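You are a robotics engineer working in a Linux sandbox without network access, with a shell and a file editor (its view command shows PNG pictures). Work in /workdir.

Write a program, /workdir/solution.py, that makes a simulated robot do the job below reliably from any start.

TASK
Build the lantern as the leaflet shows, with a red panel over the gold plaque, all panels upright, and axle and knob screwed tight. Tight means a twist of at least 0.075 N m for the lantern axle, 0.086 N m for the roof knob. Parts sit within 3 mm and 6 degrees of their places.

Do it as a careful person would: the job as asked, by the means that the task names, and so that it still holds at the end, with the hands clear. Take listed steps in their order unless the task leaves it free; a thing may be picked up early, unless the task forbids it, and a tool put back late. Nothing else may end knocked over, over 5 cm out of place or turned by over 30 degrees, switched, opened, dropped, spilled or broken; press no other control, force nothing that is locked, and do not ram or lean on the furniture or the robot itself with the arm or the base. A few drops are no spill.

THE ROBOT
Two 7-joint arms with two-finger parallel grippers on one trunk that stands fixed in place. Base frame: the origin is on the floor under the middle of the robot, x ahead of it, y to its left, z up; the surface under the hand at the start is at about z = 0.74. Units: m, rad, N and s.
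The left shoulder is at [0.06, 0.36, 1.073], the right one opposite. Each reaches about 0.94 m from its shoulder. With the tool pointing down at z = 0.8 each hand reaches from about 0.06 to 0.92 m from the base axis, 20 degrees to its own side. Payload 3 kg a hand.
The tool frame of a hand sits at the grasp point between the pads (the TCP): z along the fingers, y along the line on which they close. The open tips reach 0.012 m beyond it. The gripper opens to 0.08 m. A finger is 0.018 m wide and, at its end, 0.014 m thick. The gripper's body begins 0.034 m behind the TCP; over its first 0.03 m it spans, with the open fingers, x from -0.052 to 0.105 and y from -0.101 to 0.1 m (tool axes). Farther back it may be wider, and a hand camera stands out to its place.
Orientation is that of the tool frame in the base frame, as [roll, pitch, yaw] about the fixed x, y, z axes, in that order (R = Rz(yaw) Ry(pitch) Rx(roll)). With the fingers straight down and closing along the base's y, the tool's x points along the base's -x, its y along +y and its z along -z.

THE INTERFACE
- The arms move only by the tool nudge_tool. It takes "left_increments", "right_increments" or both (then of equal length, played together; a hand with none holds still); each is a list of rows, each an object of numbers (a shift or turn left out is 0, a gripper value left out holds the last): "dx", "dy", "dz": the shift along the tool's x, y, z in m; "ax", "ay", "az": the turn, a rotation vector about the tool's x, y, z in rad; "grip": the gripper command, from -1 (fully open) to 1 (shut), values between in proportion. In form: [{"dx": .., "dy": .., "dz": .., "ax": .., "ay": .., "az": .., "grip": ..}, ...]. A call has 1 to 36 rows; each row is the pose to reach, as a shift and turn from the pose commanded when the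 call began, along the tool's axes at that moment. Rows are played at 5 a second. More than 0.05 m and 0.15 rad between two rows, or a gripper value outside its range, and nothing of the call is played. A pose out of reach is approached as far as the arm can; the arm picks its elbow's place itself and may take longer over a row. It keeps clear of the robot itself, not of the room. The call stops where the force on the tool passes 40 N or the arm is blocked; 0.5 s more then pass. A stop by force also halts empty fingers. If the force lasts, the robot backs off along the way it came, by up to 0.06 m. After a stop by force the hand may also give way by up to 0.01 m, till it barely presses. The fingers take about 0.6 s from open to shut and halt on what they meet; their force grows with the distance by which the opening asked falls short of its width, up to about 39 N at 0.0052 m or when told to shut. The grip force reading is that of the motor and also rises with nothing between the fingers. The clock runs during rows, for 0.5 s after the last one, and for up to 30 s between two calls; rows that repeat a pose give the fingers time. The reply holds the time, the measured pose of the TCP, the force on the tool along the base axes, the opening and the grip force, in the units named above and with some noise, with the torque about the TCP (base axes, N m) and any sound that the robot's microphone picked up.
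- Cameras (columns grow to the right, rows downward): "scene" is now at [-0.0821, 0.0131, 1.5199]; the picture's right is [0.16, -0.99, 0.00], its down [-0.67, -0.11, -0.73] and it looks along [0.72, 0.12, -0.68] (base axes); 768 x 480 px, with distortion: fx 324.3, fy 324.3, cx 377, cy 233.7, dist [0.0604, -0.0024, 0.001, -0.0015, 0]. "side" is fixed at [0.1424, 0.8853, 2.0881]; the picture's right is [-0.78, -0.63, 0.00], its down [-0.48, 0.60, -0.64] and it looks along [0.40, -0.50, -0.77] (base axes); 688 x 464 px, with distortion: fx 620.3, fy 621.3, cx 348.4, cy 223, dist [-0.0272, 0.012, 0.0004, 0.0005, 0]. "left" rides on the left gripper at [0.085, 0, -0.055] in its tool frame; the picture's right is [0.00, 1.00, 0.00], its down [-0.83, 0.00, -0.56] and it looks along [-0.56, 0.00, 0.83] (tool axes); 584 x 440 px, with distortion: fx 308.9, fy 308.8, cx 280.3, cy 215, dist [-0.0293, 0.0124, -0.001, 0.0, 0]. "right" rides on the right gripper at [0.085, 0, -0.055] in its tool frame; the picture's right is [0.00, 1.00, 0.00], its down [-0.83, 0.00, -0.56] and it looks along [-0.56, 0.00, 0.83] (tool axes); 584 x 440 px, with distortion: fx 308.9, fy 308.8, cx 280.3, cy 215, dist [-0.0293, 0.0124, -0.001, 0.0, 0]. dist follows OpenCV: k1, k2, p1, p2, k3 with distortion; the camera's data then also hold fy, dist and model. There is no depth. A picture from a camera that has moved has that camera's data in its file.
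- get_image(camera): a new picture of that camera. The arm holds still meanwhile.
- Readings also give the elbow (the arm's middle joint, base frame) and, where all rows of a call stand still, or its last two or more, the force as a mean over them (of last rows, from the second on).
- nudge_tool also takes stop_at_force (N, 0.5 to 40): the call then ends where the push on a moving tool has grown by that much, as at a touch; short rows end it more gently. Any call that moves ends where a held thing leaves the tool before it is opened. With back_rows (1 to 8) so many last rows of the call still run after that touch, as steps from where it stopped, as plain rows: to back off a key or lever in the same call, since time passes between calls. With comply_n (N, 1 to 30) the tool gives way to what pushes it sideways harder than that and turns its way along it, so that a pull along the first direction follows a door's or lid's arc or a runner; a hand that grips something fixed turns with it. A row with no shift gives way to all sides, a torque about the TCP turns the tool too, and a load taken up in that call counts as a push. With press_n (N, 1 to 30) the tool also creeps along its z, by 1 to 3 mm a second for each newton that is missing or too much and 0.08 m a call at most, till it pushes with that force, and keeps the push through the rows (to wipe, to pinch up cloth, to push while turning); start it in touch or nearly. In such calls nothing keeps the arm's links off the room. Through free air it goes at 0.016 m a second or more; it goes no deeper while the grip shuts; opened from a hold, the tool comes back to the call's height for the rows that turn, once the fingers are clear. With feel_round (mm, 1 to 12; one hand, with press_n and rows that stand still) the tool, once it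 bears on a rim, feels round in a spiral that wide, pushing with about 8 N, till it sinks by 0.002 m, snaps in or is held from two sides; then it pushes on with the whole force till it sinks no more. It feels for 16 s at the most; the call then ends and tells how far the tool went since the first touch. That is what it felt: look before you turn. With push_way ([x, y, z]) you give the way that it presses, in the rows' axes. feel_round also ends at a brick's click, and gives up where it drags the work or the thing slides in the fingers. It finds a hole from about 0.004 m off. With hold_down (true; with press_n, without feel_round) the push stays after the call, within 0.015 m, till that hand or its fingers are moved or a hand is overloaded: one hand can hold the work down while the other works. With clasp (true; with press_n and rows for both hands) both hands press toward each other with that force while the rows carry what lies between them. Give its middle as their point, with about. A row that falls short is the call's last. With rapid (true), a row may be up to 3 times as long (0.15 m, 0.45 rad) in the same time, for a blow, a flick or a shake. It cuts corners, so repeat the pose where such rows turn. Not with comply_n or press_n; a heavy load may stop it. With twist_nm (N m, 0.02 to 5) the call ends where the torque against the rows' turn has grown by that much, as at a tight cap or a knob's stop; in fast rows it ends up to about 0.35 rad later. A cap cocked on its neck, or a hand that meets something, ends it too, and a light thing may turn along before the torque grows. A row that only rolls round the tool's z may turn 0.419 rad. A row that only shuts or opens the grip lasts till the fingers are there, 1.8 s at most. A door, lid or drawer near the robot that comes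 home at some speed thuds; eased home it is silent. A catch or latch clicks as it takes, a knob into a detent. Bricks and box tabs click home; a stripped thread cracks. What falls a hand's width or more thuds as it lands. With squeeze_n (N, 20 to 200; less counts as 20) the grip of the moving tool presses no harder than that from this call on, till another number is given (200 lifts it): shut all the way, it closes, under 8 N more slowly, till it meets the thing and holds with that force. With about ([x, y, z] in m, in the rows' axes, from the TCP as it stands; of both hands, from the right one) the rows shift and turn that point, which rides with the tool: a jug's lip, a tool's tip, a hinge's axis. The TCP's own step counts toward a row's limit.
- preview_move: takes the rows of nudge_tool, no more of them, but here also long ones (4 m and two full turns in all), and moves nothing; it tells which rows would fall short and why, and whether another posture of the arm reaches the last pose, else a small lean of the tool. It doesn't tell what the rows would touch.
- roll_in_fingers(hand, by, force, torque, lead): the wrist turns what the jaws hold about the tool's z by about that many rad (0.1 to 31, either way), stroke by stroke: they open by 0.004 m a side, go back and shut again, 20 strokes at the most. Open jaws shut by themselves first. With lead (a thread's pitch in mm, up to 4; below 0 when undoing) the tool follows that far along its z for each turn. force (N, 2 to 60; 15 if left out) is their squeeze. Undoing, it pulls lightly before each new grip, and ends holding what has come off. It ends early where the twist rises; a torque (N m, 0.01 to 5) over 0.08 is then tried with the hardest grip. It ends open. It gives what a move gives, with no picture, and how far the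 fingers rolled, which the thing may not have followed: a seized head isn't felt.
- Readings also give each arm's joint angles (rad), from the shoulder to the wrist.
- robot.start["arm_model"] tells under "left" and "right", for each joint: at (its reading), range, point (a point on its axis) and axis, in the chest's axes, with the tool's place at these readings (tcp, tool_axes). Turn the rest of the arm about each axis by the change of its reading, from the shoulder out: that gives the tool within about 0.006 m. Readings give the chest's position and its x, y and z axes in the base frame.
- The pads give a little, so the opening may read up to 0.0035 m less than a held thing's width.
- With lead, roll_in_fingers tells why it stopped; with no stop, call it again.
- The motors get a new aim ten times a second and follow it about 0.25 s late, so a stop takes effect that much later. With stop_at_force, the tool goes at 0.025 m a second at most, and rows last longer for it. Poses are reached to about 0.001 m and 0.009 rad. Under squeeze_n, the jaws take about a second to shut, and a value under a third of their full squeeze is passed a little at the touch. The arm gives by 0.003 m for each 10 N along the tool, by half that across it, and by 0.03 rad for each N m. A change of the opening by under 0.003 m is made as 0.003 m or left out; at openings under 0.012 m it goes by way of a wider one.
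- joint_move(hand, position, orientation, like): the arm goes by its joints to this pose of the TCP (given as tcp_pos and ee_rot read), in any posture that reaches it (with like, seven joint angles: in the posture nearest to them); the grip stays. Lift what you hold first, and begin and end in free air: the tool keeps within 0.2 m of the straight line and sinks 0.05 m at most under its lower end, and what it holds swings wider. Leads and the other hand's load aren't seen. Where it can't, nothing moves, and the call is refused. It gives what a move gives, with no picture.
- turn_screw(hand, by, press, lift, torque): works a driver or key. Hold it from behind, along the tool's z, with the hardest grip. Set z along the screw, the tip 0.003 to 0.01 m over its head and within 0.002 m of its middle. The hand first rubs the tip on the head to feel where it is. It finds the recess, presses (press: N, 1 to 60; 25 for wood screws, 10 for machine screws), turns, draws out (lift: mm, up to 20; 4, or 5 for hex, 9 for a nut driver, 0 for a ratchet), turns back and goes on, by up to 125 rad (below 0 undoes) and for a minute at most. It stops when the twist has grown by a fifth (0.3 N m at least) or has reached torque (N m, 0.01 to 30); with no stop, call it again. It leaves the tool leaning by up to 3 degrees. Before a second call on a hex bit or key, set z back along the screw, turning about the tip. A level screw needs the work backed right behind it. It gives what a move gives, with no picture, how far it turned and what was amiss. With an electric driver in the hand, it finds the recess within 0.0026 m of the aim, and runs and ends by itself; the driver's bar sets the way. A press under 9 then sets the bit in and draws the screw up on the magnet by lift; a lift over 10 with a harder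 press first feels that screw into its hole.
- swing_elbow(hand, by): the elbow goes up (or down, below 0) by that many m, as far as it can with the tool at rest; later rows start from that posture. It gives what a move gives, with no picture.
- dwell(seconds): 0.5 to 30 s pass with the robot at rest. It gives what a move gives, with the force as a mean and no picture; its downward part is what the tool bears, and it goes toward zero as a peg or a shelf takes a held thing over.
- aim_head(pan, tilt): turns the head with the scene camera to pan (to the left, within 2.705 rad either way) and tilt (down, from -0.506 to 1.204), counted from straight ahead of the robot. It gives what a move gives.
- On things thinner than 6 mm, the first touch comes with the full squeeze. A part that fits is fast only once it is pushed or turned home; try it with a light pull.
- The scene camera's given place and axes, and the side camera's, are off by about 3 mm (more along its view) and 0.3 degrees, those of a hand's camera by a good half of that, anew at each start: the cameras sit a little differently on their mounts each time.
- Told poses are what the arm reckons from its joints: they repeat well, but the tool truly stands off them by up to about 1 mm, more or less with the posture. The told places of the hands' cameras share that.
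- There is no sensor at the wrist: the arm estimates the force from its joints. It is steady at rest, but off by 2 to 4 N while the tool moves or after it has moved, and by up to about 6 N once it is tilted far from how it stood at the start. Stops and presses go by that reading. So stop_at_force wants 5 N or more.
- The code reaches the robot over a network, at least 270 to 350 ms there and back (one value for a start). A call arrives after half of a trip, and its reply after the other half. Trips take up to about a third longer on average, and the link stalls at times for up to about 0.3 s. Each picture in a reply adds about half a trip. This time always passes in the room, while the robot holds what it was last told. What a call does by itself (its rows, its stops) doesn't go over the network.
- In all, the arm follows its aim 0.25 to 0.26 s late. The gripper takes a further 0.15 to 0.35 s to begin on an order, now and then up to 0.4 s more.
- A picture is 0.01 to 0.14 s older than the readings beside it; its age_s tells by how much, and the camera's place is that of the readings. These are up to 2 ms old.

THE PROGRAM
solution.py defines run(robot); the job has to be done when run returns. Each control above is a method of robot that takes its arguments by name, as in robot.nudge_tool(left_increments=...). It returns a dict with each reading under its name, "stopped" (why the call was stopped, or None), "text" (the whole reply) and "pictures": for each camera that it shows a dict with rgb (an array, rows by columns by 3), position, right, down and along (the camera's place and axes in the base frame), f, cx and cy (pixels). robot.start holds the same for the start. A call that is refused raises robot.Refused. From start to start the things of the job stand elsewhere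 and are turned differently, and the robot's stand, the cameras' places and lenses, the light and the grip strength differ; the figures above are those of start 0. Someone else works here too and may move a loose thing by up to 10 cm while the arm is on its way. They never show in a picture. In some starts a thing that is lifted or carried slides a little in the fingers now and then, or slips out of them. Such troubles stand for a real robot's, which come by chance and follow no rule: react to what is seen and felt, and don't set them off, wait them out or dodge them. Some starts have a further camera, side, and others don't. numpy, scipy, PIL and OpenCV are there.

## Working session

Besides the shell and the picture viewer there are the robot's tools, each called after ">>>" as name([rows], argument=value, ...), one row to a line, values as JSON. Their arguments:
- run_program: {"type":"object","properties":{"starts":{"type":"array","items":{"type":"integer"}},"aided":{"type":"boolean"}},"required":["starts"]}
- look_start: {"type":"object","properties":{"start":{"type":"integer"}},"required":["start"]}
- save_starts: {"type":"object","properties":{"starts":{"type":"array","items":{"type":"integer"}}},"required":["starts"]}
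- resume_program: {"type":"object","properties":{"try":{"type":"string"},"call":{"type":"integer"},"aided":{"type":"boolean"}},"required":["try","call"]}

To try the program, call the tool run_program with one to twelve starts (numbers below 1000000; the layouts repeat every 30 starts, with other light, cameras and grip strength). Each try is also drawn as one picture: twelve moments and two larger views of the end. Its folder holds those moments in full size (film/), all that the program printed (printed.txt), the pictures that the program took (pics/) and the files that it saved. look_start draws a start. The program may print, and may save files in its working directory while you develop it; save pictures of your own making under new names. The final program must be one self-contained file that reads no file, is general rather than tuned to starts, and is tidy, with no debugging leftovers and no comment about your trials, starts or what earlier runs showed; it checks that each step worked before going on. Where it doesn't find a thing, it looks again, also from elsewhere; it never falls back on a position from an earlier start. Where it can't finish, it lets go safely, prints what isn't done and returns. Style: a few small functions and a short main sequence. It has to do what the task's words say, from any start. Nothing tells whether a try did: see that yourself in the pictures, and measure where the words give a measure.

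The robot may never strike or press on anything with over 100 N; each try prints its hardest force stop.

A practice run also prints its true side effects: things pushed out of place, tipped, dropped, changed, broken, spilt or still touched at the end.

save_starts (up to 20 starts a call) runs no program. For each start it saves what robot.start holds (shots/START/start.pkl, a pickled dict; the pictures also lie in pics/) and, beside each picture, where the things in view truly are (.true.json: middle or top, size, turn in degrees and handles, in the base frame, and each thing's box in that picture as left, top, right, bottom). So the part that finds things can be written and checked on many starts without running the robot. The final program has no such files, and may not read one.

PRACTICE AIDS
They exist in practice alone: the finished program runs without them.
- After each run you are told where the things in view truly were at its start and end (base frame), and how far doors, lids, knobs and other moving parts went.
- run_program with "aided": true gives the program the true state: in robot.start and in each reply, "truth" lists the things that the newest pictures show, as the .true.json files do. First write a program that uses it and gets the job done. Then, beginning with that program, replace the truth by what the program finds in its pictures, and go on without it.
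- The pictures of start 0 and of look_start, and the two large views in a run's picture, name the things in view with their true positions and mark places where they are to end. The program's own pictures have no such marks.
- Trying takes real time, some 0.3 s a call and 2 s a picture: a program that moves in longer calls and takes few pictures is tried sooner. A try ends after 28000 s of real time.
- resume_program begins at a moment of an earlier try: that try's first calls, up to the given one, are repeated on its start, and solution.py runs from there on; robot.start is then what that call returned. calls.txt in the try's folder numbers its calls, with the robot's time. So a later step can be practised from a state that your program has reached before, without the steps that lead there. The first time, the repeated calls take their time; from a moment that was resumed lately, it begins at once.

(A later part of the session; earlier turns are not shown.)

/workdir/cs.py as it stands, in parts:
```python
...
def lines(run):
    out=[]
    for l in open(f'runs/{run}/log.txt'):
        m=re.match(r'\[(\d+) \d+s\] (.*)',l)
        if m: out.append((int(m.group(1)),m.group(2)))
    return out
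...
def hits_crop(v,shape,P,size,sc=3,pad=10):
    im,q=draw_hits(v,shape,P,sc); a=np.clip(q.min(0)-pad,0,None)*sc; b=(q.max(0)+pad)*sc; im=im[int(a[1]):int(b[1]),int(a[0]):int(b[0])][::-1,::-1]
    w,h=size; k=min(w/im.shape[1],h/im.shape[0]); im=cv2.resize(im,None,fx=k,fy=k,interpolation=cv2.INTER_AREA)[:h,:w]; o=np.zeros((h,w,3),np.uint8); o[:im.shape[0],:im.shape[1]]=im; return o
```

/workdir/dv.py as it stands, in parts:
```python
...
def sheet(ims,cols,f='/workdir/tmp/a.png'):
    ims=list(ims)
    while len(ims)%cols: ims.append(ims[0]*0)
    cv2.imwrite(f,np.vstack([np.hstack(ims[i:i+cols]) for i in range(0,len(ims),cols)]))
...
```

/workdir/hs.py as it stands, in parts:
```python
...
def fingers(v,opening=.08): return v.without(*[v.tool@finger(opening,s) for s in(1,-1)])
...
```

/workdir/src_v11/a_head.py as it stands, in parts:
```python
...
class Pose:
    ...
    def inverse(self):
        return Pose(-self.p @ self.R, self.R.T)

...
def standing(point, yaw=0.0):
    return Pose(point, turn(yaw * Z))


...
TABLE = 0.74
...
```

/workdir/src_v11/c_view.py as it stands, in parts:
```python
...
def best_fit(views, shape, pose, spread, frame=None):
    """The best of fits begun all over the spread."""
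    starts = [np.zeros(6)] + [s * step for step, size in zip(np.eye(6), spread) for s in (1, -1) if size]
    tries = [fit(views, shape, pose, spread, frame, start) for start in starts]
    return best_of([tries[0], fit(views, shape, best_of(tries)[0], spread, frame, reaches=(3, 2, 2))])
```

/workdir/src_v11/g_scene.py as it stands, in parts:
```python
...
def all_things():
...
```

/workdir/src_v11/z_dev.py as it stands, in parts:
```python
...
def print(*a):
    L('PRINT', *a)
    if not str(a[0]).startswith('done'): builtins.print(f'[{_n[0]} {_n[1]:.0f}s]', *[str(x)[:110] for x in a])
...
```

>>> run_program(starts=[216,220,221,225])

```text
start 216: the program ran to its end; ended at 1340 s after 425 calls; force stops 0; side effects: none; picture: runs/035_start216/film.png
truly, at the start (base frame, m): lantern base middle [0.834, -0.072, 0.759], turned -176.0 degrees; ring lamp middle [0.579, -0.009, 0.75], turned 54.0 degrees; carp drum middle [0.666, -0.035, 0.775], turned 6.0 degrees; grooved post middle [0.577, 0.372, 0.817], turned 11.0 degrees; grooved post middle [0.592, 0.298, 0.817], turned 11.0 degrees; grooved post middle [0.606, 0.224, 0.817], turned 11.0 degrees; grooved post middle [0.642, 0.384, 0.817], turned 11.0 degrees; grooved post middle [0.656, 0.31, 0.817], turned 11.0 degrees; grooved post middle [0.671, 0.237, 0.817], turned 11.0 degrees; red silk panel middle [0.732, -0.247, 0.809], turned -106.0 degrees; yellow silk panel middle [0.701, -0.353, 0.809], turned -106.0 degrees; red silk panel middle [0.782, -0.262, 0.809], turned -106.0 degrees; yellow silk panel middle [0.751, -0.367, 0.809], turned -106.0 degrees; red silk panel middle [0.832, -0.277, 0.809], turned -106.0 degrees; yellow silk panel middle [0.796, -0.381, 0.809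], turned -106.0 degrees; lantern roof middle [0.875, 0.207, 0.767], turned -84.0 degrees
truly, at the end (base frame, m): lantern base middle [0.62, 0.005, 0.759], turned 135.0 degrees; ring lamp middle [0.618, 0.003, 0.774], turned 39.0 degrees; carp drum middle [0.616, 0.002, 0.839], turned 19.0 degrees; grooved post middle [0.699, 0.024, 0.819], turned 16.0 degrees; grooved post middle [0.639, 0.085, 0.819], turned -46.0 degrees; grooved post middle [0.556, 0.063, 0.819], turned 14.0 degrees; grooved post middle [0.534, -0.019, 0.819], turned -46.0 degrees; grooved post middle [0.594, -0.08, 0.819], turned 15.0 degrees; grooved post middle [0.676, -0.058, 0.819], turned -44.0 degrees; red silk panel middle [0.668, 0.055, 0.825], turned -46.0 degrees; yellow silk panel middle [0.597, 0.074, 0.825], turned -166.0 degrees; red silk panel middle [0.546, 0.022, 0.825], turned -105.0 degrees; yellow silk panel middle [0.563, -0.049, 0.825], turned -46.0 degrees; red silk panel middle [0.634, -0.07, 0.825], turned -165.0 degrees; yellow silk panel middle [0.688, -0.018, 0.825], turned -106.0 degrees; lantern roof middle [0.617, 0.002, 0.907], turned 14.0 degrees
[64 196s] trouble: the axle has slipped out of the fingers
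end at call 425 time 1339.7

start 220: the program ran to its end; ended at 1273 s after 424 calls; force stops 0; side effects: none; picture: runs/035_start220/film.png
truly, at the start (base frame, m): lantern base middle [0.79, 0.015, 0.759], turned 2.0 degrees; ring lamp middle [0.627, 0.119, 0.75], turned 85.0 degrees; carp drum middle [0.612, 0.028, 0.775], turned -162.0 degrees; grooved post middle [0.568, 0.482, 0.817], turned 0.0 degrees; grooved post middle [0.567, 0.407, 0.817], turned 0.0 degrees; grooved post middle [0.567, 0.332, 0.817], turned 0.0 degrees; grooved post middle [0.634, 0.482, 0.817], turned 0.0 degrees; grooved post middle [0.633, 0.407, 0.817], turned 0.0 degrees; grooved post middle [0.633, 0.332, 0.817], turned 0.0 degrees; red silk panel middle [0.65, -0.221, 0.809], turned -55.0 degrees; yellow silk panel middle [0.713, -0.311, 0.809], turned -55.0 degrees; red silk panel middle [0.692, -0.191, 0.809], turned -55.0 degrees; yellow silk panel middle [0.755, -0.281, 0.809], turned -55.0 degrees; red silk panel middle [0.735, -0.161, 0.809], turned -55.0 degrees; yellow silk panel middle [0.794, -0.254, 0.809], turned -55.0 degrees; lantern roof middle [0.857, 0.324, 0.767], turned 123.0 degrees
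truly, at the end (base frame, m): lantern base middle [0.627, -0.005, 0.759], turned -73.0 degrees; ring lamp middle [0.631, -0.003, 0.774], turned 112.0 degrees; carp drum middle [0.631, -0.004, 0.839], turned -176.0 degrees; grooved post middle [0.656, -0.085, 0.819], turned -73.0 degrees; grooved post middle [0.573, -0.066, 0.819], turned -133.0 degrees; grooved post middle [0.548, 0.015, 0.819], turned -73.0 degrees; grooved post middle [0.605, 0.078, 0.819], turned -14.0 degrees; grooved post middle [0.688, 0.059, 0.819], turned -73.0 degrees; grooved post middle [0.713, -0.022, 0.819], turned -12.0 degrees; red silk panel middle [0.56, -0.026, 0.825], turned -73.0 degrees; yellow silk panel middle [0.613, -0.076, 0.825], turned -12.0 degrees; red silk panel middle [0.685, -0.054, 0.825], turned 48.0 degrees; yellow silk panel middle [0.701, 0.019, 0.825], turned -73.0 degrees; red silk panel middle [0.647, 0.068, 0.825], turned -13.0 degrees; yellow silk panel middle [0.577, 0.047, 0.825], turned 47.0 degrees; lantern roof middle [0.631, -0.004, 0.907], turned -133.0 degrees
end at call 424 time 1272.5

start 221: the program ran to its end; ended at 1088 s after 345 calls; force stops 0; side effects: none; picture: runs/035_start221/film.png
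truly, at the start (base frame, m): lantern base middle [0.831, -0.043, 0.759], turned -90.0 degrees; ring lamp middle [0.672, -0.159, 0.75], turned -22.0 degrees; carp drum middle [0.639, -0.033, 0.775], turned 87.0 degrees; grooved post middle [0.582, 0.389, 0.817], turned 7.0 degrees; grooved post middle [0.591, 0.315, 0.817], turned 7.0 degrees; grooved post middle [0.6, 0.24, 0.817], turned 7.0 degrees; grooved post middle [0.648, 0.397, 0.817], turned 7.0 degrees; grooved post middle [0.657, 0.322, 0.817], turned 7.0 degrees; grooved post middle [0.666, 0.248, 0.817], turned 7.0 degrees; red silk panel middle [0.668, -0.303, 0.809], turned -91.0 degrees; yellow silk panel middle [0.666, -0.413, 0.809], turned -91.0 degrees; red silk panel middle [0.72, -0.304, 0.809], turned -91.0 degrees; yellow silk panel middle [0.718, -0.414, 0.809], turned -91.0 degrees; red silk panel middle [0.772, -0.305, 0.809], turned -91.0 degrees; yellow silk panel middle [0.765, -0.415, 0.809], turned -91.0 degrees; lantern roof middle [0.87, 0.205, 0.767], turned -96.0 degrees
truly, at the end (base frame, m): lantern base middle [0.623, -0.003, 0.759], turned -113.0 degrees; ring lamp middle [0.627, -0.005, 0.774], turned -44.0 degrees; carp drum middle [0.589, -0.634, 0.775], turned 28.0 degrees; grooved post middle [0.582, 0.389, 0.817], turned 7.0 degrees; grooved post middle [0.591, 0.315, 0.817], turned 7.0 degrees; grooved post middle [0.6, 0.24, 0.817], turned 7.0 degrees; grooved post middle [0.648, 0.397, 0.817], turned 7.0 degrees; grooved post middle [0.657, 0.322, 0.817], turned 7.0 degrees; grooved post middle [0.666, 0.248, 0.817], turned 7.0 degrees; red silk panel middle [0.668, -0.303, 0.809], turned -91.0 degrees; yellow silk panel middle [0.666, -0.413, 0.809], turned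 -91.0 degrees; red silk panel middle [0.72, -0.304, 0.809], turned -91.0 degrees; yellow silk panel middle [0.718, -0.414, 0.809], turned -91.0 degrees; red silk panel middle [0.772, -0.305, 0.809], turned -91.0 degrees; yellow silk panel middle [0.765, -0.415, 0.809], turned -91.0 degrees; lantern roof middle [0.87, 0.205, 0.767], turned -96.0 degrees
[92 325s] trouble: the drum isn't seen where it was
[125 408s] trouble: the drum can't be found
[158 504s] trouble: the drum can't be found
[194 620s] trouble: the drum can't be found
[232 732s] trouble: the drum can't be found
[268 840s] trouble: the drum can't be found
[304 948s] trouble: the drum can't be found
[340 1059s] trouble: the drum can't be found
[340 1059s] Stopped: no success in 8 tries. Not done: drum, post in socket 1, post in socket 2, post in socket 3, post in socket 4, post in socket 5, post in socket
end at call 345 time 1087.5

start 225: the program ran to its end; ended at 1094 s after 362 calls; force stops 0; side effects: none; picture: runs/035_start225/film.png
truly, at the start (base frame, m): lantern base middle [0.739, 0.043, 0.759], turned -86.0 degrees; ring lamp middle [0.563, 0.019, 0.75], turned -112.0 degrees; carp drum middle [0.751, -0.153, 0.775], turned 146.0 degrees; grooved post middle [0.602, 0.476, 0.817], turned -17.0 degrees; grooved post middle [0.58, 0.404, 0.817], turned -17.0 degrees; grooved post middle [0.557, 0.333, 0.817], turned -17.0 degrees; grooved post middle [0.665, 0.456, 0.817], turned -17.0 degrees; grooved post middle [0.643, 0.385, 0.817], turned -17.0 degrees; grooved post middle [0.62, 0.313, 0.817], turned -17.0 degrees; red silk panel middle [0.551, -0.164, 0.809], turned -90.0 degrees; yellow silk panel middle [0.552, -0.274, 0.809], turned -90.0 degrees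; red silk panel middle [0.603, -0.164, 0.809], turned -90.0 degrees; yellow silk panel middle [0.604, -0.274, 0.809], turned -90.0 degrees; red silk panel middle [0.655, -0.164, 0.809], turned -90.0 degrees; yellow silk panel middle [0.651, -0.274, 0.809], turned -90.0 degrees; lantern roof middle [0.907, 0.322, 0.767], turned 66.0 degrees
truly, at the end (base frame, m): lantern base middle [0.61, 0.023, 0.759], turned -105.0 degrees; ring lamp middle [0.614, 0.021, 0.774], turned -116.0 degrees; carp drum middle [0.614, 0.021, 0.839], turned -139.0 degrees; grooved post middle [0.592, -0.061, 0.819], turned -105.0 degrees; grooved post middle [0.532, 0.0, 0.819], turned -45.0 degrees; grooved post middle [0.555, 0.082, 0.819], turned -106.0 degrees; grooved post middle [0.636, 0.104, 0.819], turned -46.0 degrees; grooved post middle [0.696, 0.043, 0.819], turned -105.0 degrees; grooved post middle [0.674, -0.038, 0.819], turned -45.0 degrees; red silk panel middle [0.543, 0.041, 0.825], turned -105.0 degrees; yellow silk panel middle [0.562, -0.03, 0.825], turned -46.0 degrees; red silk panel middle [0.633, -0.05, 0.825], turned -164.0 degrees; yellow silk panel middle [0.685, 0.002, 0.825], turned -105.0 degrees; red silk panel middle [0.666, 0.073, 0.825], turned -45.0 degrees; yellow silk panel middle [0.596, 0.092, 0.825], turned -165.0 degrees; lantern roof middle [0.614, 0.021, 0.907], turned 135.0 degrees
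end at call 362 time 1094.1
```

```bash
cd /workdir; W=210 ./l 035_start221 10 125 'drum|PRINT|> ' | head -120
```

```text
[10 19s] fit st drum [.6388 -.0326 .7399] d [0 .1 -.2] [-1 1 0] share .74
[10 19s] fit st drum [.6388 -.0326 .7399] d [0 .1 -.2] [-1 0 0] share .74
[14 33s] fit see_held drum [.5885 -.6353 .7599] d [-.1 -.4 -.2] [0 3 0] share .49
[17 41s] > take lamp right
[27 66s] > drag base
[30 81s] > survey
[35 87s] search [drum] [.572 -.614 .74] yaw .00 score .59
[35 87s] fit st drum [.572 -.614 .74] d [0 0 0] [0 0 0] share .00
[35 87s] fit st drum [.5884 -.6337 .74] d [0 0 0] [0 0 0] share .00
[35 87s] PRINT done: bringing the base within reach
[35 87s] > take axle left
[53 127s] > screw axle
[71 275s] PRINT done: axle
[76 283s] search [drum] [.572 -.614 .74] yaw .00 score .59
[76 283s] fit st drum [.572 -.614 .74] d [0 0 0] [0 0 0] share .00
[76 283s] fit st drum [.572 -.614 .74] d [0 0 0] [0 0 0] share .00
[76 283s] PRINT done: finding the plaque
[76 283s] > take lamp right
[85 311s] fit see_lantern <lambda> [.627 -.0053 .7399] d [2.4 1.1 -.1] [-1 0 2] share .89
[90 319s] PRINT done: lamp
[90 319s] plan drum right [0 0 .06] .055 twists -.06 .09 stretch .488 .584 cost .0 2.0 lean .00 [.6269 -.005 .8635] .2s
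[90 319s] > take drum right
[92 325s] fit st drum [.5729 -.6151 .7401] d [.9 -1.1 .1] [0 0 0] share .10
[92 325s] fit st drum [.5692 -.6293 .74] d [-2.8 -15.3 0] [0 0 0] share .12
[92 325s] PRINT trouble: the drum isnt seen where it was
[92 325s] > recover
[98 336s] > survey
[111 357s] > locate drum
[111 357s] > hunt drum
[119 386s] > hunt drum
[119 386s] > fit_any_way drum
[119 386s] fit closely drum [.5878 -.6336 .7396] d [1.1 1 -.5] [1 -5 0] share .31
[119 386s] fit closely drum [.5878 -.6334 .8108] d [1 1.1 -2.3] [-7 -1 0] share .25
[119 386s] fit closely drum [.5879 -.6341 .7404] d [1.8 -.3 -8] [56 3 0] share .30
[119 386s] fit closely drum [.5871 -.6302 .8199] d [1.6 -1.3 -1.3] [-11 20 -1] share .20
[119 386s] fit closely drum [.5879 -.6336 .7395] d [1.1 1 -.5] [-1 -4 0] share .31
[119 386s] fit closely drum [.5878 -.6334 .8108] d [1.1 1.1 -2.2] [-9 1 0] share .25
[119 386s] fit closely drum [.5512 -.6349 .7676] d [1 -.4 -1.4] [0 2 11] share .11
[119 386s] fit closely drum [.624 -.6379 .7661] d [.8 -3.4 -2.9] [0 14 19] share .10
[119 386s] fit closely drum [.5523 -.6391 .7673] d [1.5 1.8 -1.7] [0 -1 -32] share .11
[119 386s] fit closely drum [.6228 -.6282 .77] d [.1 0 1] [0 1 -20] share .09
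[119 386s] fit closely drum [.556 -.6464 .7704] d [3.6 .6 1.4] [2 -5 19] share .12
[119 386s] fit closely drum [.6214 -.6225 .7699] d [.4 -.4 .9] [-3 9 4] share .12
[119 386s] fit closely drum [.556 -.651 .7703] d [.9 1.8 1.3] [0 0 13] share .11
[119 386s] fit closely drum [.6205 -.6172 .7685] d [2.2 -.9 -.5] [-1 1 7] share .11
[119 386s] fit closely drum [.5589 -.6571 .7681] d [.2 1 -.9] [1 -1 -12] share .10
[119 386s] fit closely drum [.6153 -.6107 .7703] d [.6 .4 1.3] [-1 1 -13] share .11
[119 386s] fit closely drum [.5648 -.6632 .7659] d [1.6 -.7 -3.1] [-12 10 9] share .11
[119 386s] fit closely drum [.611 -.6064 .7703] d [.8 .2 1.3] [4 -4 -6] share .12
[119 386s] fit closely drum [.5694 -.6626 .77] d [.9 3.6 1] [6 -3 -37] share .12
[119 386s] fit closely drum [.6053 -.6029 .7696] d [.3 .1 .6] [-26 15 0] share .11
[119 386s] fit closely drum [.5761 -.6662 .7713] d [1.9 2.7 2.3] [-12 4 -6] share .10
[119 386s] fit closely drum [.5992 -.5998 .7706] d [0 .5 1.6] [-3 1 9] share .12
[119 386s] fit closely drum [.5802 -.6749 .7699] d [-.2 -4.4 .9] [5 -1 -8] share .11
[119 386s] fit closely drum [.5955 -.5961 .7671] d [2.4 2.5 -1.9] [22 -4 16] share .10
[119 386s] fit closely drum [.5883 -.6706 .7669] d [1.6 .5 -2.1] [-6 0 -1] share .09
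[119 386s] fit closely drum [.5877 -.5969 .769] d [.9 1.2 0] [8 0 11] share .09
[119 386s] fit closely drum [.5929 -.6696 .7678] d [-.1 .9 -1.2] [-1 0 -23] share .10
[119 386s] fit closely drum [.5809 -.5989 .7691] d [.5 -.3 .1] [-5 -1 -13] share .10
[119 386s] fit closely drum [.6042 -.6657 .7677] d [5 3.2 -1.3] [-6 -2 -7] share .09
[119 386s] fit closely drum [.5759 -.6011 .769] d [1.7 -.9 0] [-13 -5 11] share .11
[119 386s] fit closely drum [.6101 -.6731 .768] d [5.1 -6.9 -1] [-4 -2 -8] share .10
[119 386s] fit closely drum [.5717 -.5999 .768] d [3.3 3 -1] [-10 -6 -20] share .11
[119 386s] fit closely drum [.6158 -.6632 .7693] d [5.6 -.7 .3] [-16 -14 12] share .11
[119 386s] fit closely drum [.5624 -.6022 .7687] d [-.9 4.4 -.3] [-3 -2 17] share .11
[119 386s] fit closely drum [.6204 -.6588 .7666] d [5.7 -.8 -2.4] [5 6 7] share .10
[119 386s] fit closely drum [.5553 -.6083 .7683] d [-3.5 2.8 -.7] [-13 -15 17] share .12
[119 386s] fit closely drum [.6197 -.6523 .7667] d [1.3 .5 -2.3] [0 0 3] share .11
[119 386s] fit closely drum [.5535 -.6147 .7682] d [-1.6 1.7 -.8] [1 2 -5] share .10
[119 386s] fit closely drum [.6236 -.6462 .7676] d [2.6 .8 -1.4] [-4 -11 -15] share .10
[119 386s] fit closely drum [.551 -.6203 .77] d [-1.4 1.8 1] [5 13 2] share .09
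[119 386s] fit closely drum [.6296 -.6447 .7671] d [6.9 -3.8 -1.9] [1 3 -18] share .13
[119 386s] fit closely drum [.5471 -.6261 .7711] d [-3.7 2.1 2.1] [2 10 -21] share .11
[119 386s] fit closely drum [.5878 -.6336 .7394] d [.1 0 -.2] [1 -1 0] share .32
[119 386s] fit closely drum [.5879 -.6336 .7393] d [0 0 0] [0 0 0] share .31
[125 408s] > hunt drum
[125 408s] > fit_any_way drum
[125 408s] fit closely drum [.5878 -.6343 .7399] d [-.4 2.1 -.8] [15 11 0] share .33
[125 408s] fit closely drum [.5875 -.6332 .811] d [0 1 -2.7] [13 3 0] share .27
[125 408s] fit closely drum [.5702 -.6124 .7394] d [-1.8 1.6 -.6] [3 19 0] share .07
[125 408s] fit closely drum [.5721 -.6139 .8123] d [.1 .1 -.7] [4 -4 0] share .09
[125 408s] fit closely drum [.5877 -.634 .7397] d [-.1 1.3 -.3] [-9 5 0] share .33
[125 408s] fit closely drum [.5876 -.6333 .811] d [-.2 2 -2] [-15 -2 0] share .28
[125 408s] fit closely drum [.5529 -.6344 .7701] d [1.6 .9 1.1] [0 5 19] share .11
[125 408s] fit closely drum [.6241 -.6347 .7702] d [-.3 .6 1.2] [0 6 -17] share .11
[125 408s] fit closely drum [.5523 -.6378 .7672] d [.4 3.8 -1.8] [0 2 -10] share .09
[125 408s] fit closely drum [.624 -.6253 .7677] d [.2 3.6 -1.3] [1 -5 10] share .10
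[125 408s] fit closely drum [.5524 -.645 .7705] d [-1.2 2.7 1.5] [-5 14 23] share .12
[125 408s] fit closely drum [.622 -.6196 .7681] d [-.1 3.2 -.9] [-3 7 -8] share .10
[125 408s] fit closely drum [.557 -.6483 .7658] d [.7 5.2 -3.2] [3 -6 -11] share .12
[125 408s] fit closely drum [.6184 -.614 .765] d [-1 3.1 -4] [-10 16 -8] share .11
[125 408s] fit closely drum [.5601 -.6638 .7682] d [.2 -5.1 -.8] [-22 26 15] share .10
[125 408s] fit closely drum [.6178 -.6106 .7676] d [2 1.2 -1.4] [-3 3 10] share .10
[125 408s] fit closely drum [.5634 -.6649 .7698] d [-1 -1.6 .8] [-9 7 9] share .11
[125 408s] fit closely drum [.6132 -.6064 .7671] d [1.9 .9 -1.9] [-1 1 0] share .10
[125 408s] fit closely drum [.571 -.67 .7673] d [1.4 -3.1 -1.7] [-11 7 38] share .13
[125 408s] fit closely drum [.6081 -.6036 .7683] d [2 .1 -.7] [-1 1 -2] share .10
[125 408s] fit closely drum [.5725 -.672 .7686] d [-2.9 -2.5 -.4] [14 -5 -28] share .11
[125 408s] fit closely drum [.6038 -.6005 .7673] d [3.5 .5 -1.7] [-9 3 -6] share .10
[125 408s] fit closely drum [.5827 -.6711 .7683] d [1.2 .1 -.7] [18 -3 19] share .10
[125 408s] fit closely drum [.5959 -.5983 .7683] d [1.7 1.1 -.7] [5 -1 -2] share .09
[125 408s] fit closely drum [.5891 -.6717 .7659] d [1.2 .1 -3.1] [4 0 -5] share .11
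[125 408s] fit closely drum [.5893 -.598 .767] d [1.5 .7 -2] [-5 0 -8] share .11
[125 408s] fit closely drum [.5959 -.671 .7681] d [1.7 .2 -.9] [-6 -1 18] share .09
[125 408s] fit closely drum [.5831 -.6005 .7705] d [1.6 -1.2 1.5] [11 2 -17] share .12
[125 408s] fit closely drum [.5992 -.6731 .7676] d [-1.1 -3.5 -1.4] [-8 -3 -24] share .11
[125 408s] fit closely drum [.5708 -.594 .7696] d [-4.6 7 .6] [16 6 30] share .13
[125 408s] fit closely drum [.6067 -.6683 .7709] d [.6 -1.4 1.9] [4 2 6] share .11
[125 408s] fit closely drum [.5682 -.6029 .7668] d [-1.5 .7 -2.2] [6 3 41] share .11
[125 408s] fit closely drum [.6132 -.6653 .7696] d [1.9 -2.1 .6] [8 7 45] share .14
[125 408s] fit closely drum [.5661 -.6064 .7677] d [1.7 .9 -1.3] [-6 -5 7] share .11
[125 408s] fit closely drum [.6186 -.6591 .7665] d [2.8 -.4 -2.5] [-9 -11 -16] share .13
[125 408s] fit closely drum [.5617 -.6121 .7705] d [1.8 -.3 1.5] [1 1 16] share .10
[125 408s] fit closely drum [.6211 -.6548 .767] d [1.6 -1.3 -2] [1 2 -9] share .13
[125 408s] fit closely drum [.5566 -.6176 .7674] d [.3 -.6 -1.6] [-8 -14 24] share .11
[125 408s] fit closely drum [.6279 -.6511 .7698] d [5.7 -3.3 .8] [4 11 -1] share .14
[125 408s] fit closely drum [.5541 -.6241 .7693] d [.5 -1.4 .3] [-1 -4 -1] share .11
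[125 408s] fit closely drum [.6284 -.6415 .7729] d [4.6 .1 3.9] [1 7 -18] share .11
[125 408s] fit closely drum [.5536 -.6274 .7708] d [1.7 1.5 1.8] [0 -1 -18] share .11
[125 408s] fit closely drum [.5877 -.634 .7396] d [-.1 0 -.1] [0 1 0] share .32
```

View /workdir/runs/035_start221/film.png

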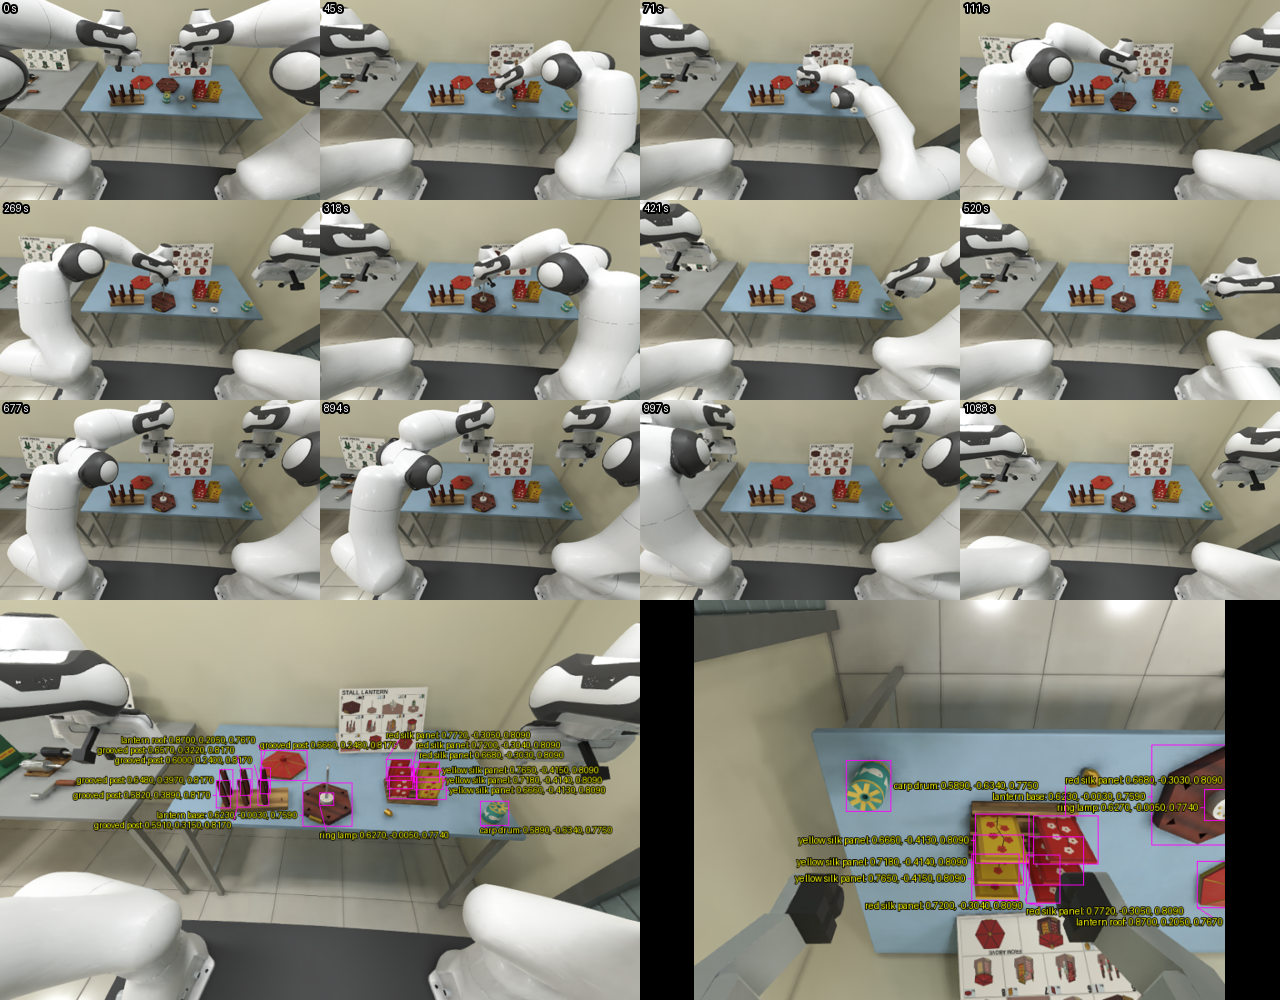

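```bash
cd /workdir && cat > t78.py <<'E'
from cs import *
run='035_start221'; drum=all_things()['drum']; pics=[c for c,l in lines(run) if l.startswith('pic') and (c==92 or 112<c<126)]; print(pics); ims=[]
for c in pics[:8]:
    v=fingers(VC(run,c),.073); P,s=best_fit([v],drum.shape,standing((.588,-.634,TABLE)),(.003,.003,.001,.003,.003,0)); print(c,round(s,2),P.p,P.inverse()@v.camera.p)
    ims.append(hits_crop(v,drum.shape,P,(330,330),3,14))
sheet(ims,4)
E
python t78.py; for r in 216 220 225; do echo == $r; W=200 ./l 035_start$r 0 999 'roll|PRINT tr|height_over_seat (axle|knob|roof)|> (recover|locate|hand_over|draw)|changed by' | awk '/height_over/{k=$1; if(k==p)next; p=k} {print}' | cut -c1-200; done
```

```text
[92, 114, 116, 119, 121, 123, 125]
92 0.68 [ 0.5872 -0.6331  0.7404] [-0.0923  0.0617  0.1753]
114 0.39 [ 0.5871 -0.6331  0.74  ] [-0.0744  0.0427  0.2474]
116 0.41 [ 0.5879 -0.6336  0.7404] [-0.0447 -0.0698  0.2467]
119 0.34 [ 0.5873 -0.633   0.7401] [0.0388 0.0753 0.2466]
121 0.48 [ 0.5872 -0.633   0.7401] [-0.0874  0.0607  0.2384]
123 0.46 [ 0.5875 -0.634   0.7405] [-0.0567 -0.0528  0.2369]
125 0.32 [ 0.588  -0.6334  0.7401] [ 0.0559 -0.0222  0.2395]
== 216
[29 69s] > draw_free knob
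[31 80s] nudge r 22 {sf: 6} [.667 -.1509 .777] F [.9 .8 -.8] o .0 18.1 q [.3 .7 .1 1.8 -.1 .6 .6] TOUCH15
[32 83s] > locate knob
[51 162s] nudge r 21 {sf: 6} [.7894 -.0613 .7759] F [2.7 .1 .3] o .0 18.3 q [.3 1.2 .2 .8 -.2 1.1 0] TOUCH15
[64 196s] PRINT trouble: the axle has slipped out of the fingers
[64 196s] > recover
[84 232s] > locate axle
[111 306s] fit height_over_seat axle [.6269 .0004 .7653] d [-.3 .1 3.3] [-3 1 0] share .70
[114 378s] [right_joint angles right_elbow chest position chest axes head pan tilt fingers rolled strokes pictures] 16.005
[114 378s] roll_ l 0 {by: 16 force: 60 torque: .2 lead: 1.5} [.6254 .0019 .9291] F [.1 1.5 .2] o .0144 .0 q [.3 .6 .4 1.7 -.2 .9 -.9] fingers rolled: 16.005 strokes: 7
[118 384s] fit height_over_seat axle [.6257 .0014 .7631] d [-1.5 1 1.1] [-1 0 0] share .66
[121 455s] [right_joint angles right_elbow chest position chest axes head pan tilt fingers rolled strokes pictures] 15.533
[121 455s] roll_ l 0 {by: 16 force: 60 torque: .2 lead: 1.5} [.6243 .0008 .9299] F [.5 .5 -1.3] o .0144 .1 q [-.1 .7 .8 1.7 -.6 1 -3.4] fingers rolled: 15.533 strokes: 6
[125 462s] fit height_over_seat axle [.6221 .0044 .7614] d [-5.1 4.1 -.6] [-2 -2 0] share .64
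[236 712s] nudge l 5 {sf: 8} [.6836 -.057 .8878] F [.9 -1.4 -.9] o .0236 35.8 q [.4 .9 .3 1.3 -.2 1.1 -.6] TOUCH4
[357 1009s] fit height_over_seat roof [.6224 .0043 .8803] d [-.4 .1 .8] [-2 1 -3] share .89
[395 1102s] nudge r 4 {sf: 8} [.6219 .0045 .9577] F [-.6 1.3 .7] o .0254 36.2 q [.8 .5 -.2 1.7 .1 1 0] TOUCH4
[401 1112s] fit height_over_seat knob [.6211 .004 .9424] d [-.9 -.6 8.4] [0 0 -2] share .61
[404 1186s] [right_joint angles right_elbow chest position chest axes head pan tilt fingers rolled strokes pictures] 16.005
[404 1186s] roll_ r 0 {by: 16 force: 60 torque: .2 lead: 1.5} [.621 .0036 .9563] F [.4 2.3 -.1] o .0394 .0 q [.4 .5 .2 1.7 -.1 1 -.5] fingers rolled: 16.005 strokes: 7
[408 1193s] fit height_over_seat knob [.6207 .0037 .9391] d [-1.3 -.9 5.1] [0 0 1] share .60
[411 1202s] roll_in_fingers REFUSED the controller broke the call off; the robot may have moved
[416 1273s] fit height_over_seat knob [.6162 .0018 .9359] d [-5.8 -2.8 1.9] [0 0 1] share .62
[419 1323s] [right_joint angles right_elbow chest position chest axes head pan tilt fingers rolled strokes pictures] 7.435
[419 1323s] roll_ r 0 {by: 16 force: 60 torque: .2 lead: 1.5} [.6168 .0025 .9505] F [.9 1.0 -.3] o .0392 .0 q [.3 .5 .3 1.7 -.2 .9 -.4] the twist at the wrist rose to the torque asked for fingers roll
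[423 1329s] fit height_over_seat knob [.6157 .0013 .9349] d [-6.3 -3.3 .9] [0 -1 -1] share .59
== 220
[29 76s] nudge l 21 {sf: 6} [.7422 .0127 .7768] F [.0 2.7 .1] o .0 27.8 q [.4 1.1 .1 1.1 -.1 .9 0] TOUCH13
[57 137s] fit height_over_seat axle [.6309 .0042 .7665] d [-1.1 .8 4.5] [-1 -1 0] share .74
[60 211s] [right_joint angles right_elbow chest position chest axes head pan tilt fingers rolled strokes pictures] 16.005
[60 211s] roll_ l 0 {by: 16 force: 60 torque: .2 lead: 1.5} [.6297 .0055 .9312] F [.2 4.8 -1.0] o .0145 .0 q [.2 .5 .4 1.7 -.2 .9 -1] fingers rolled: 16.005 strokes: 7
[64 218s] fit height_over_seat axle [.6301 .0055 .7635] d [-1.9 2 1.5] [-2 -2 0] share .67
[67 291s] [right_joint angles right_elbow chest position chest axes head pan tilt fingers rolled strokes pictures] 15.533
[67 291s] roll_ l 0 {by: 16 force: 60 torque: .2 lead: 1.5} [.6299 .0057 .9301] F [-.2 4.2 -1.8] o .0144 .0 q [-.1 .7 .8 1.7 -.6 1 -3.4] fingers rolled: 15.533 strokes: 7
[71 297s] fit height_over_seat axle [.6313 .0011 .7631] d [-.7 -2.4 1.1] [2 0 0] share .68
[150 475s] nudge l 5 {sf: 8} [.6618 -.0813 .8912] F [-1.4 4.1 -1.0] o .0235 39.9 q [.4 .9 .3 1.3 -.3 1.1 .1] TOUCH3
[151 476s] nudge l 5 {sf: 8} [.6619 -.0814 .8912] F [-2.4 4.2 -1.2] o .0235 40.2 q [.4 .9 .3 1.3 -.3 1.1 .1] TOUCH3
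[155 482s] nudge l 5 {sf: 8} [.6611 -.081 .8913] F [-.4 3.6 .7] o .0235 39.7 q [.4 .8 .3 1.3 -.3 1 0] TOUCH3
[156 483s] nudge l 5 {sf: 8} [.6615 -.081 .8913] F [.2 4.3 -.1] o .0235 39.9 q [.4 .8 .3 1.3 -.3 1 0] TOUCH3
[170 517s] nudge l 5 {sf: 8} [.7158 -.0183 .891] F [.8 4.1 .9] o .0235 39.6 q [.4 .9 .1 1.2 -.1 1.1 .9] TOUCH3
[171 518s] nudge l 5 {sf: 8} [.7158 -.0183 .891] F [1.3 3.8 -.2] o .0235 39.6 q [.4 .9 .1 1.2 -.1 1.1 .9] TOUCH3
[328 870s] nudge l 22 {sf: 8} [.6319 -.002 .9746] F [-1.7 2.6 -.8] o .0276 39.2 q [.4 .8 .3 1.2 -.1 1.6 .3] TOUCH12
[329 872s] nudge l 13 {sf: 8} [.6321 -.002 .9746] F [-2.0 2.3 -.1] o .0276 39.7 q [.4 .8 .3 1.2 -.1 1.6 .3] TOUCH3
[334 880s] nudge l 22 {sf: 8} [.6319 -.0022 .9746] F [1.1 3.0 .2] o .0276 39.9 q [.4 .8 .3 1.2 -.1 1.6 .3] TOUCH12
[335 882s] nudge l 13 {sf: 8} [.6321 -.0022 .9746] F [.2 3.3 .5] o .0276 40.2 q [.4 .8 .3 1.2 -.1 1.6 .3] TOUCH3
[337 889s] nudge l 6 {sf: 8} [.6333 -.0002 .9487] F [-2.7 3.8 .0] o .0276 40.2 q [.4 .8 .3 1.2 -.1 1.5 .3] TOUCH3
[341 896s] fit height_over_seat roof [.6313 -.0018 .8804] d [1.1 -.2 .9] [-3 -4 1] share .88
[379 994s] nudge l 4 {sf: 8} [.6314 -.0017 .9639] F [-1.6 4.6 -1.1] o .0245 39.7 q [.2 .5 .4 1.7 -.2 1 .2] TOUCH4
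[380 995s] nudge l 2 {sf: 8} [.6317 -.0019 .9641] F [-.8 2.8 .7] o .0244 40.0 q [.2 .5 .4 1.7 -.2 1 .2] TOUCH2
[385 1002s] nudge l 4 {sf: 8} [.6318 -.0021 .9641] F [-2.1 2.7 .8] o .0244 39.9 q [.2 .5 .4 1.6 -.2 1 .2] TOUCH4
[386 1003s] nudge l 3 {sf: 8} [.6318 -.0021 .9636] F [-2.2 4.4 1.5] o .0244 39.9 q [.2 .5 .4 1.6 -.2 1 .2] TOUCH3
[393 1016s] fit height_over_seat knob [.6318 -.0029 .9432] d [.3 -1.2 9.2] [0 0 0] share .53
[396 1092s] [right_joint angles right_elbow chest position chest axes head pan tilt fingers rolled strokes pictures] 16.005
[396 1092s] roll_ l 0 {by: 16 force: 60 torque: .2 lead: 1.5} [.6317 -.0025 .9547] F [-.4 4.0 -2.1] o .0387 .1 q [.2 .5 .4 1.7 -.2 1 -.9] fingers rolled: 16.005 strokes: 7
[400 1098s] fit height_over_seat knob [.6321 -.0035 .9395] d [.5 -1.9 5.5] [0 0 0] share .65
[403 1107s] roll_in_fingers REFUSED the controller broke the call off; the robot may have moved
[408 1181s] fit height_over_seat knob [.632 -.0029 .9371] d [.4 -1.2 3.1] [0 0 0] share .65
[411 1229s] [right_joint angles right_elbow chest position chest axes head pan tilt fingers rolled strokes pictures] 6.178
[411 1229s] roll_ l 0 {by: 16 force: 60 torque: .2 lead: 1.5} [.6317 -.0028 .9515] F [-2.1 6.0 -1.8] o .0394 .1 q [.3 .5 .4 1.7 -.2 1 -.9] the twist at the wrist rose to the torque asked for fingers r
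[415 1235s] fit height_over_seat knob [.6317 -.003 .9355] d [.1 -1.4 1.5] [0 0 0] share .63
[418 1257s] [right_joint angles right_elbow chest position chest axes head pan tilt fingers rolled strokes pictures] .035
[418 1257s] roll_ l 0 {by: 16 force: 60 torque: .2 lead: 1.5} [.6311 -.003 .951] F [.0 2.0 -1.2] o .0381 .1 q [.3 .5 .4 1.7 -.2 1 -.8] the twist at the wrist rose to the torque asked for fingers rolle
[422 1263s] fit height_over_seat knob [.6313 -.0031 .9354] d [-.3 -1.5 1.4] [0 0 0] share .64
== 225
[34 95s] nudge l 21 {sf: 6} [.6933 .0338 .7765] F [-.6 .3 -.1] o .0 16.7 q [.5 .9 0 1.5 0 .8 0] TOUCH14
[60 152s] fit height_over_seat axle [.6201 .0235 .7647] d [.4 .3 2.7] [2 -1 0] share .81
[63 224s] [right_joint angles right_elbow chest position chest axes head pan tilt fingers rolled strokes pictures] 16.005
[63 224s] roll_ l 0 {by: 16 force: 60 torque: .2 lead: 1.5} [.6195 .023 .9304] F [-.1 -.3 1.5] o .0145 .0 q [.3 .5 .3 1.8 -.2 .9 -1] fingers rolled: 16.005 strokes: 7
[67 231s] fit height_over_seat axle [.6199 .0237 .762] d [.2 .4 0] [1 0 0] share .79
[70 286s] [right_joint angles right_elbow chest position chest axes head pan tilt fingers rolled strokes pictures] 10.996
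[70 286s] roll_ l 0 {by: 11 force: 60 torque: .2 lead: 1.5} [.6205 .0252 .9298] F [.9 -.7 1.1] o .0145 .0 q [0 .5 .6 1.8 -.4 .9 -2.1] fingers rolled: 10.996 strokes: 5
[74 292s] fit height_over_seat axle [.6169 .0249 .762] d [-2.8 1.7 0] [0 -1 0] share .73
[159 480s] nudge l 6 {sf: 8} [.6771 -.0371 .8909] F [-.5 .7 .8] o .0235 34.4 q [.4 .8 .3 1.4 -.2 1 .4] TOUCH4
[175 510s] nudge l 5 {sf: 8} [.7007 .0452 .8867] F [-.6 .0 -.2] o .0235 33.9 q [.2 .7 .3 1.5 -.2 .9 .3] TOUCH5
[312 815s] nudge l 22 {sf: 8} [.6165 .0255 .9482] F [-1.8 .7 -.8] o .0275 33.8 q [.2 .6 .5 1.6 -.9 1.3 -.9] TOUCH19
[316 819s] fit height_over_seat roof [.6167 .0255 .8806] d [-.4 .4 1.1] [1 1 -5] share .89
[338 867s] fit height_over_seat knob [.6172 .0247 .9424] d [.7 .4 8.4] [0 0 0] share .70
[341 941s] [right_joint angles right_elbow chest position chest axes head pan tilt fingers rolled strokes pictures] 16.005
[341 941s] roll_ l 0 {by: 16 force: 60 torque: .2 lead: 1.5} [.6171 .0246 .9556] F [.8 .9 -1.4] o .0385 .0 q [.1 .5 .4 1.8 -.2 1 -.9] fingers rolled: 16.005 strokes: 7
[345 947s] fit height_over_seat knob [.6173 .0248 .9382] d [.8 .5 4.2] [0 0 1] share .77
[348 956s] roll_in_fingers REFUSED the controller broke the call off; the robot may have moved
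[353 1029s] fit height_over_seat knob [.6149 .0214 .9353] d [-1.6 -2.9 1.3] [0 0 0] share .65
[356 1078s] [right_joint angles right_elbow chest position chest axes head pan tilt fingers rolled strokes pictures] 6.72
[356 1078s] roll_ l 0 {by: 16 force: 60 torque: .2 lead: 1.5} [.6144 .0217 .9503] F [-.5 .1 .0] o .0382 .0 q [.3 .4 .3 1.8 -.2 .9 -.6] the twist at the wrist rose to the torque asked for fingers rolle
[360 1084s] fit height_over_seat knob [.6149 .0221 .9341] d [-1.6 -2.2 .1] [0 0 0] share .75
```

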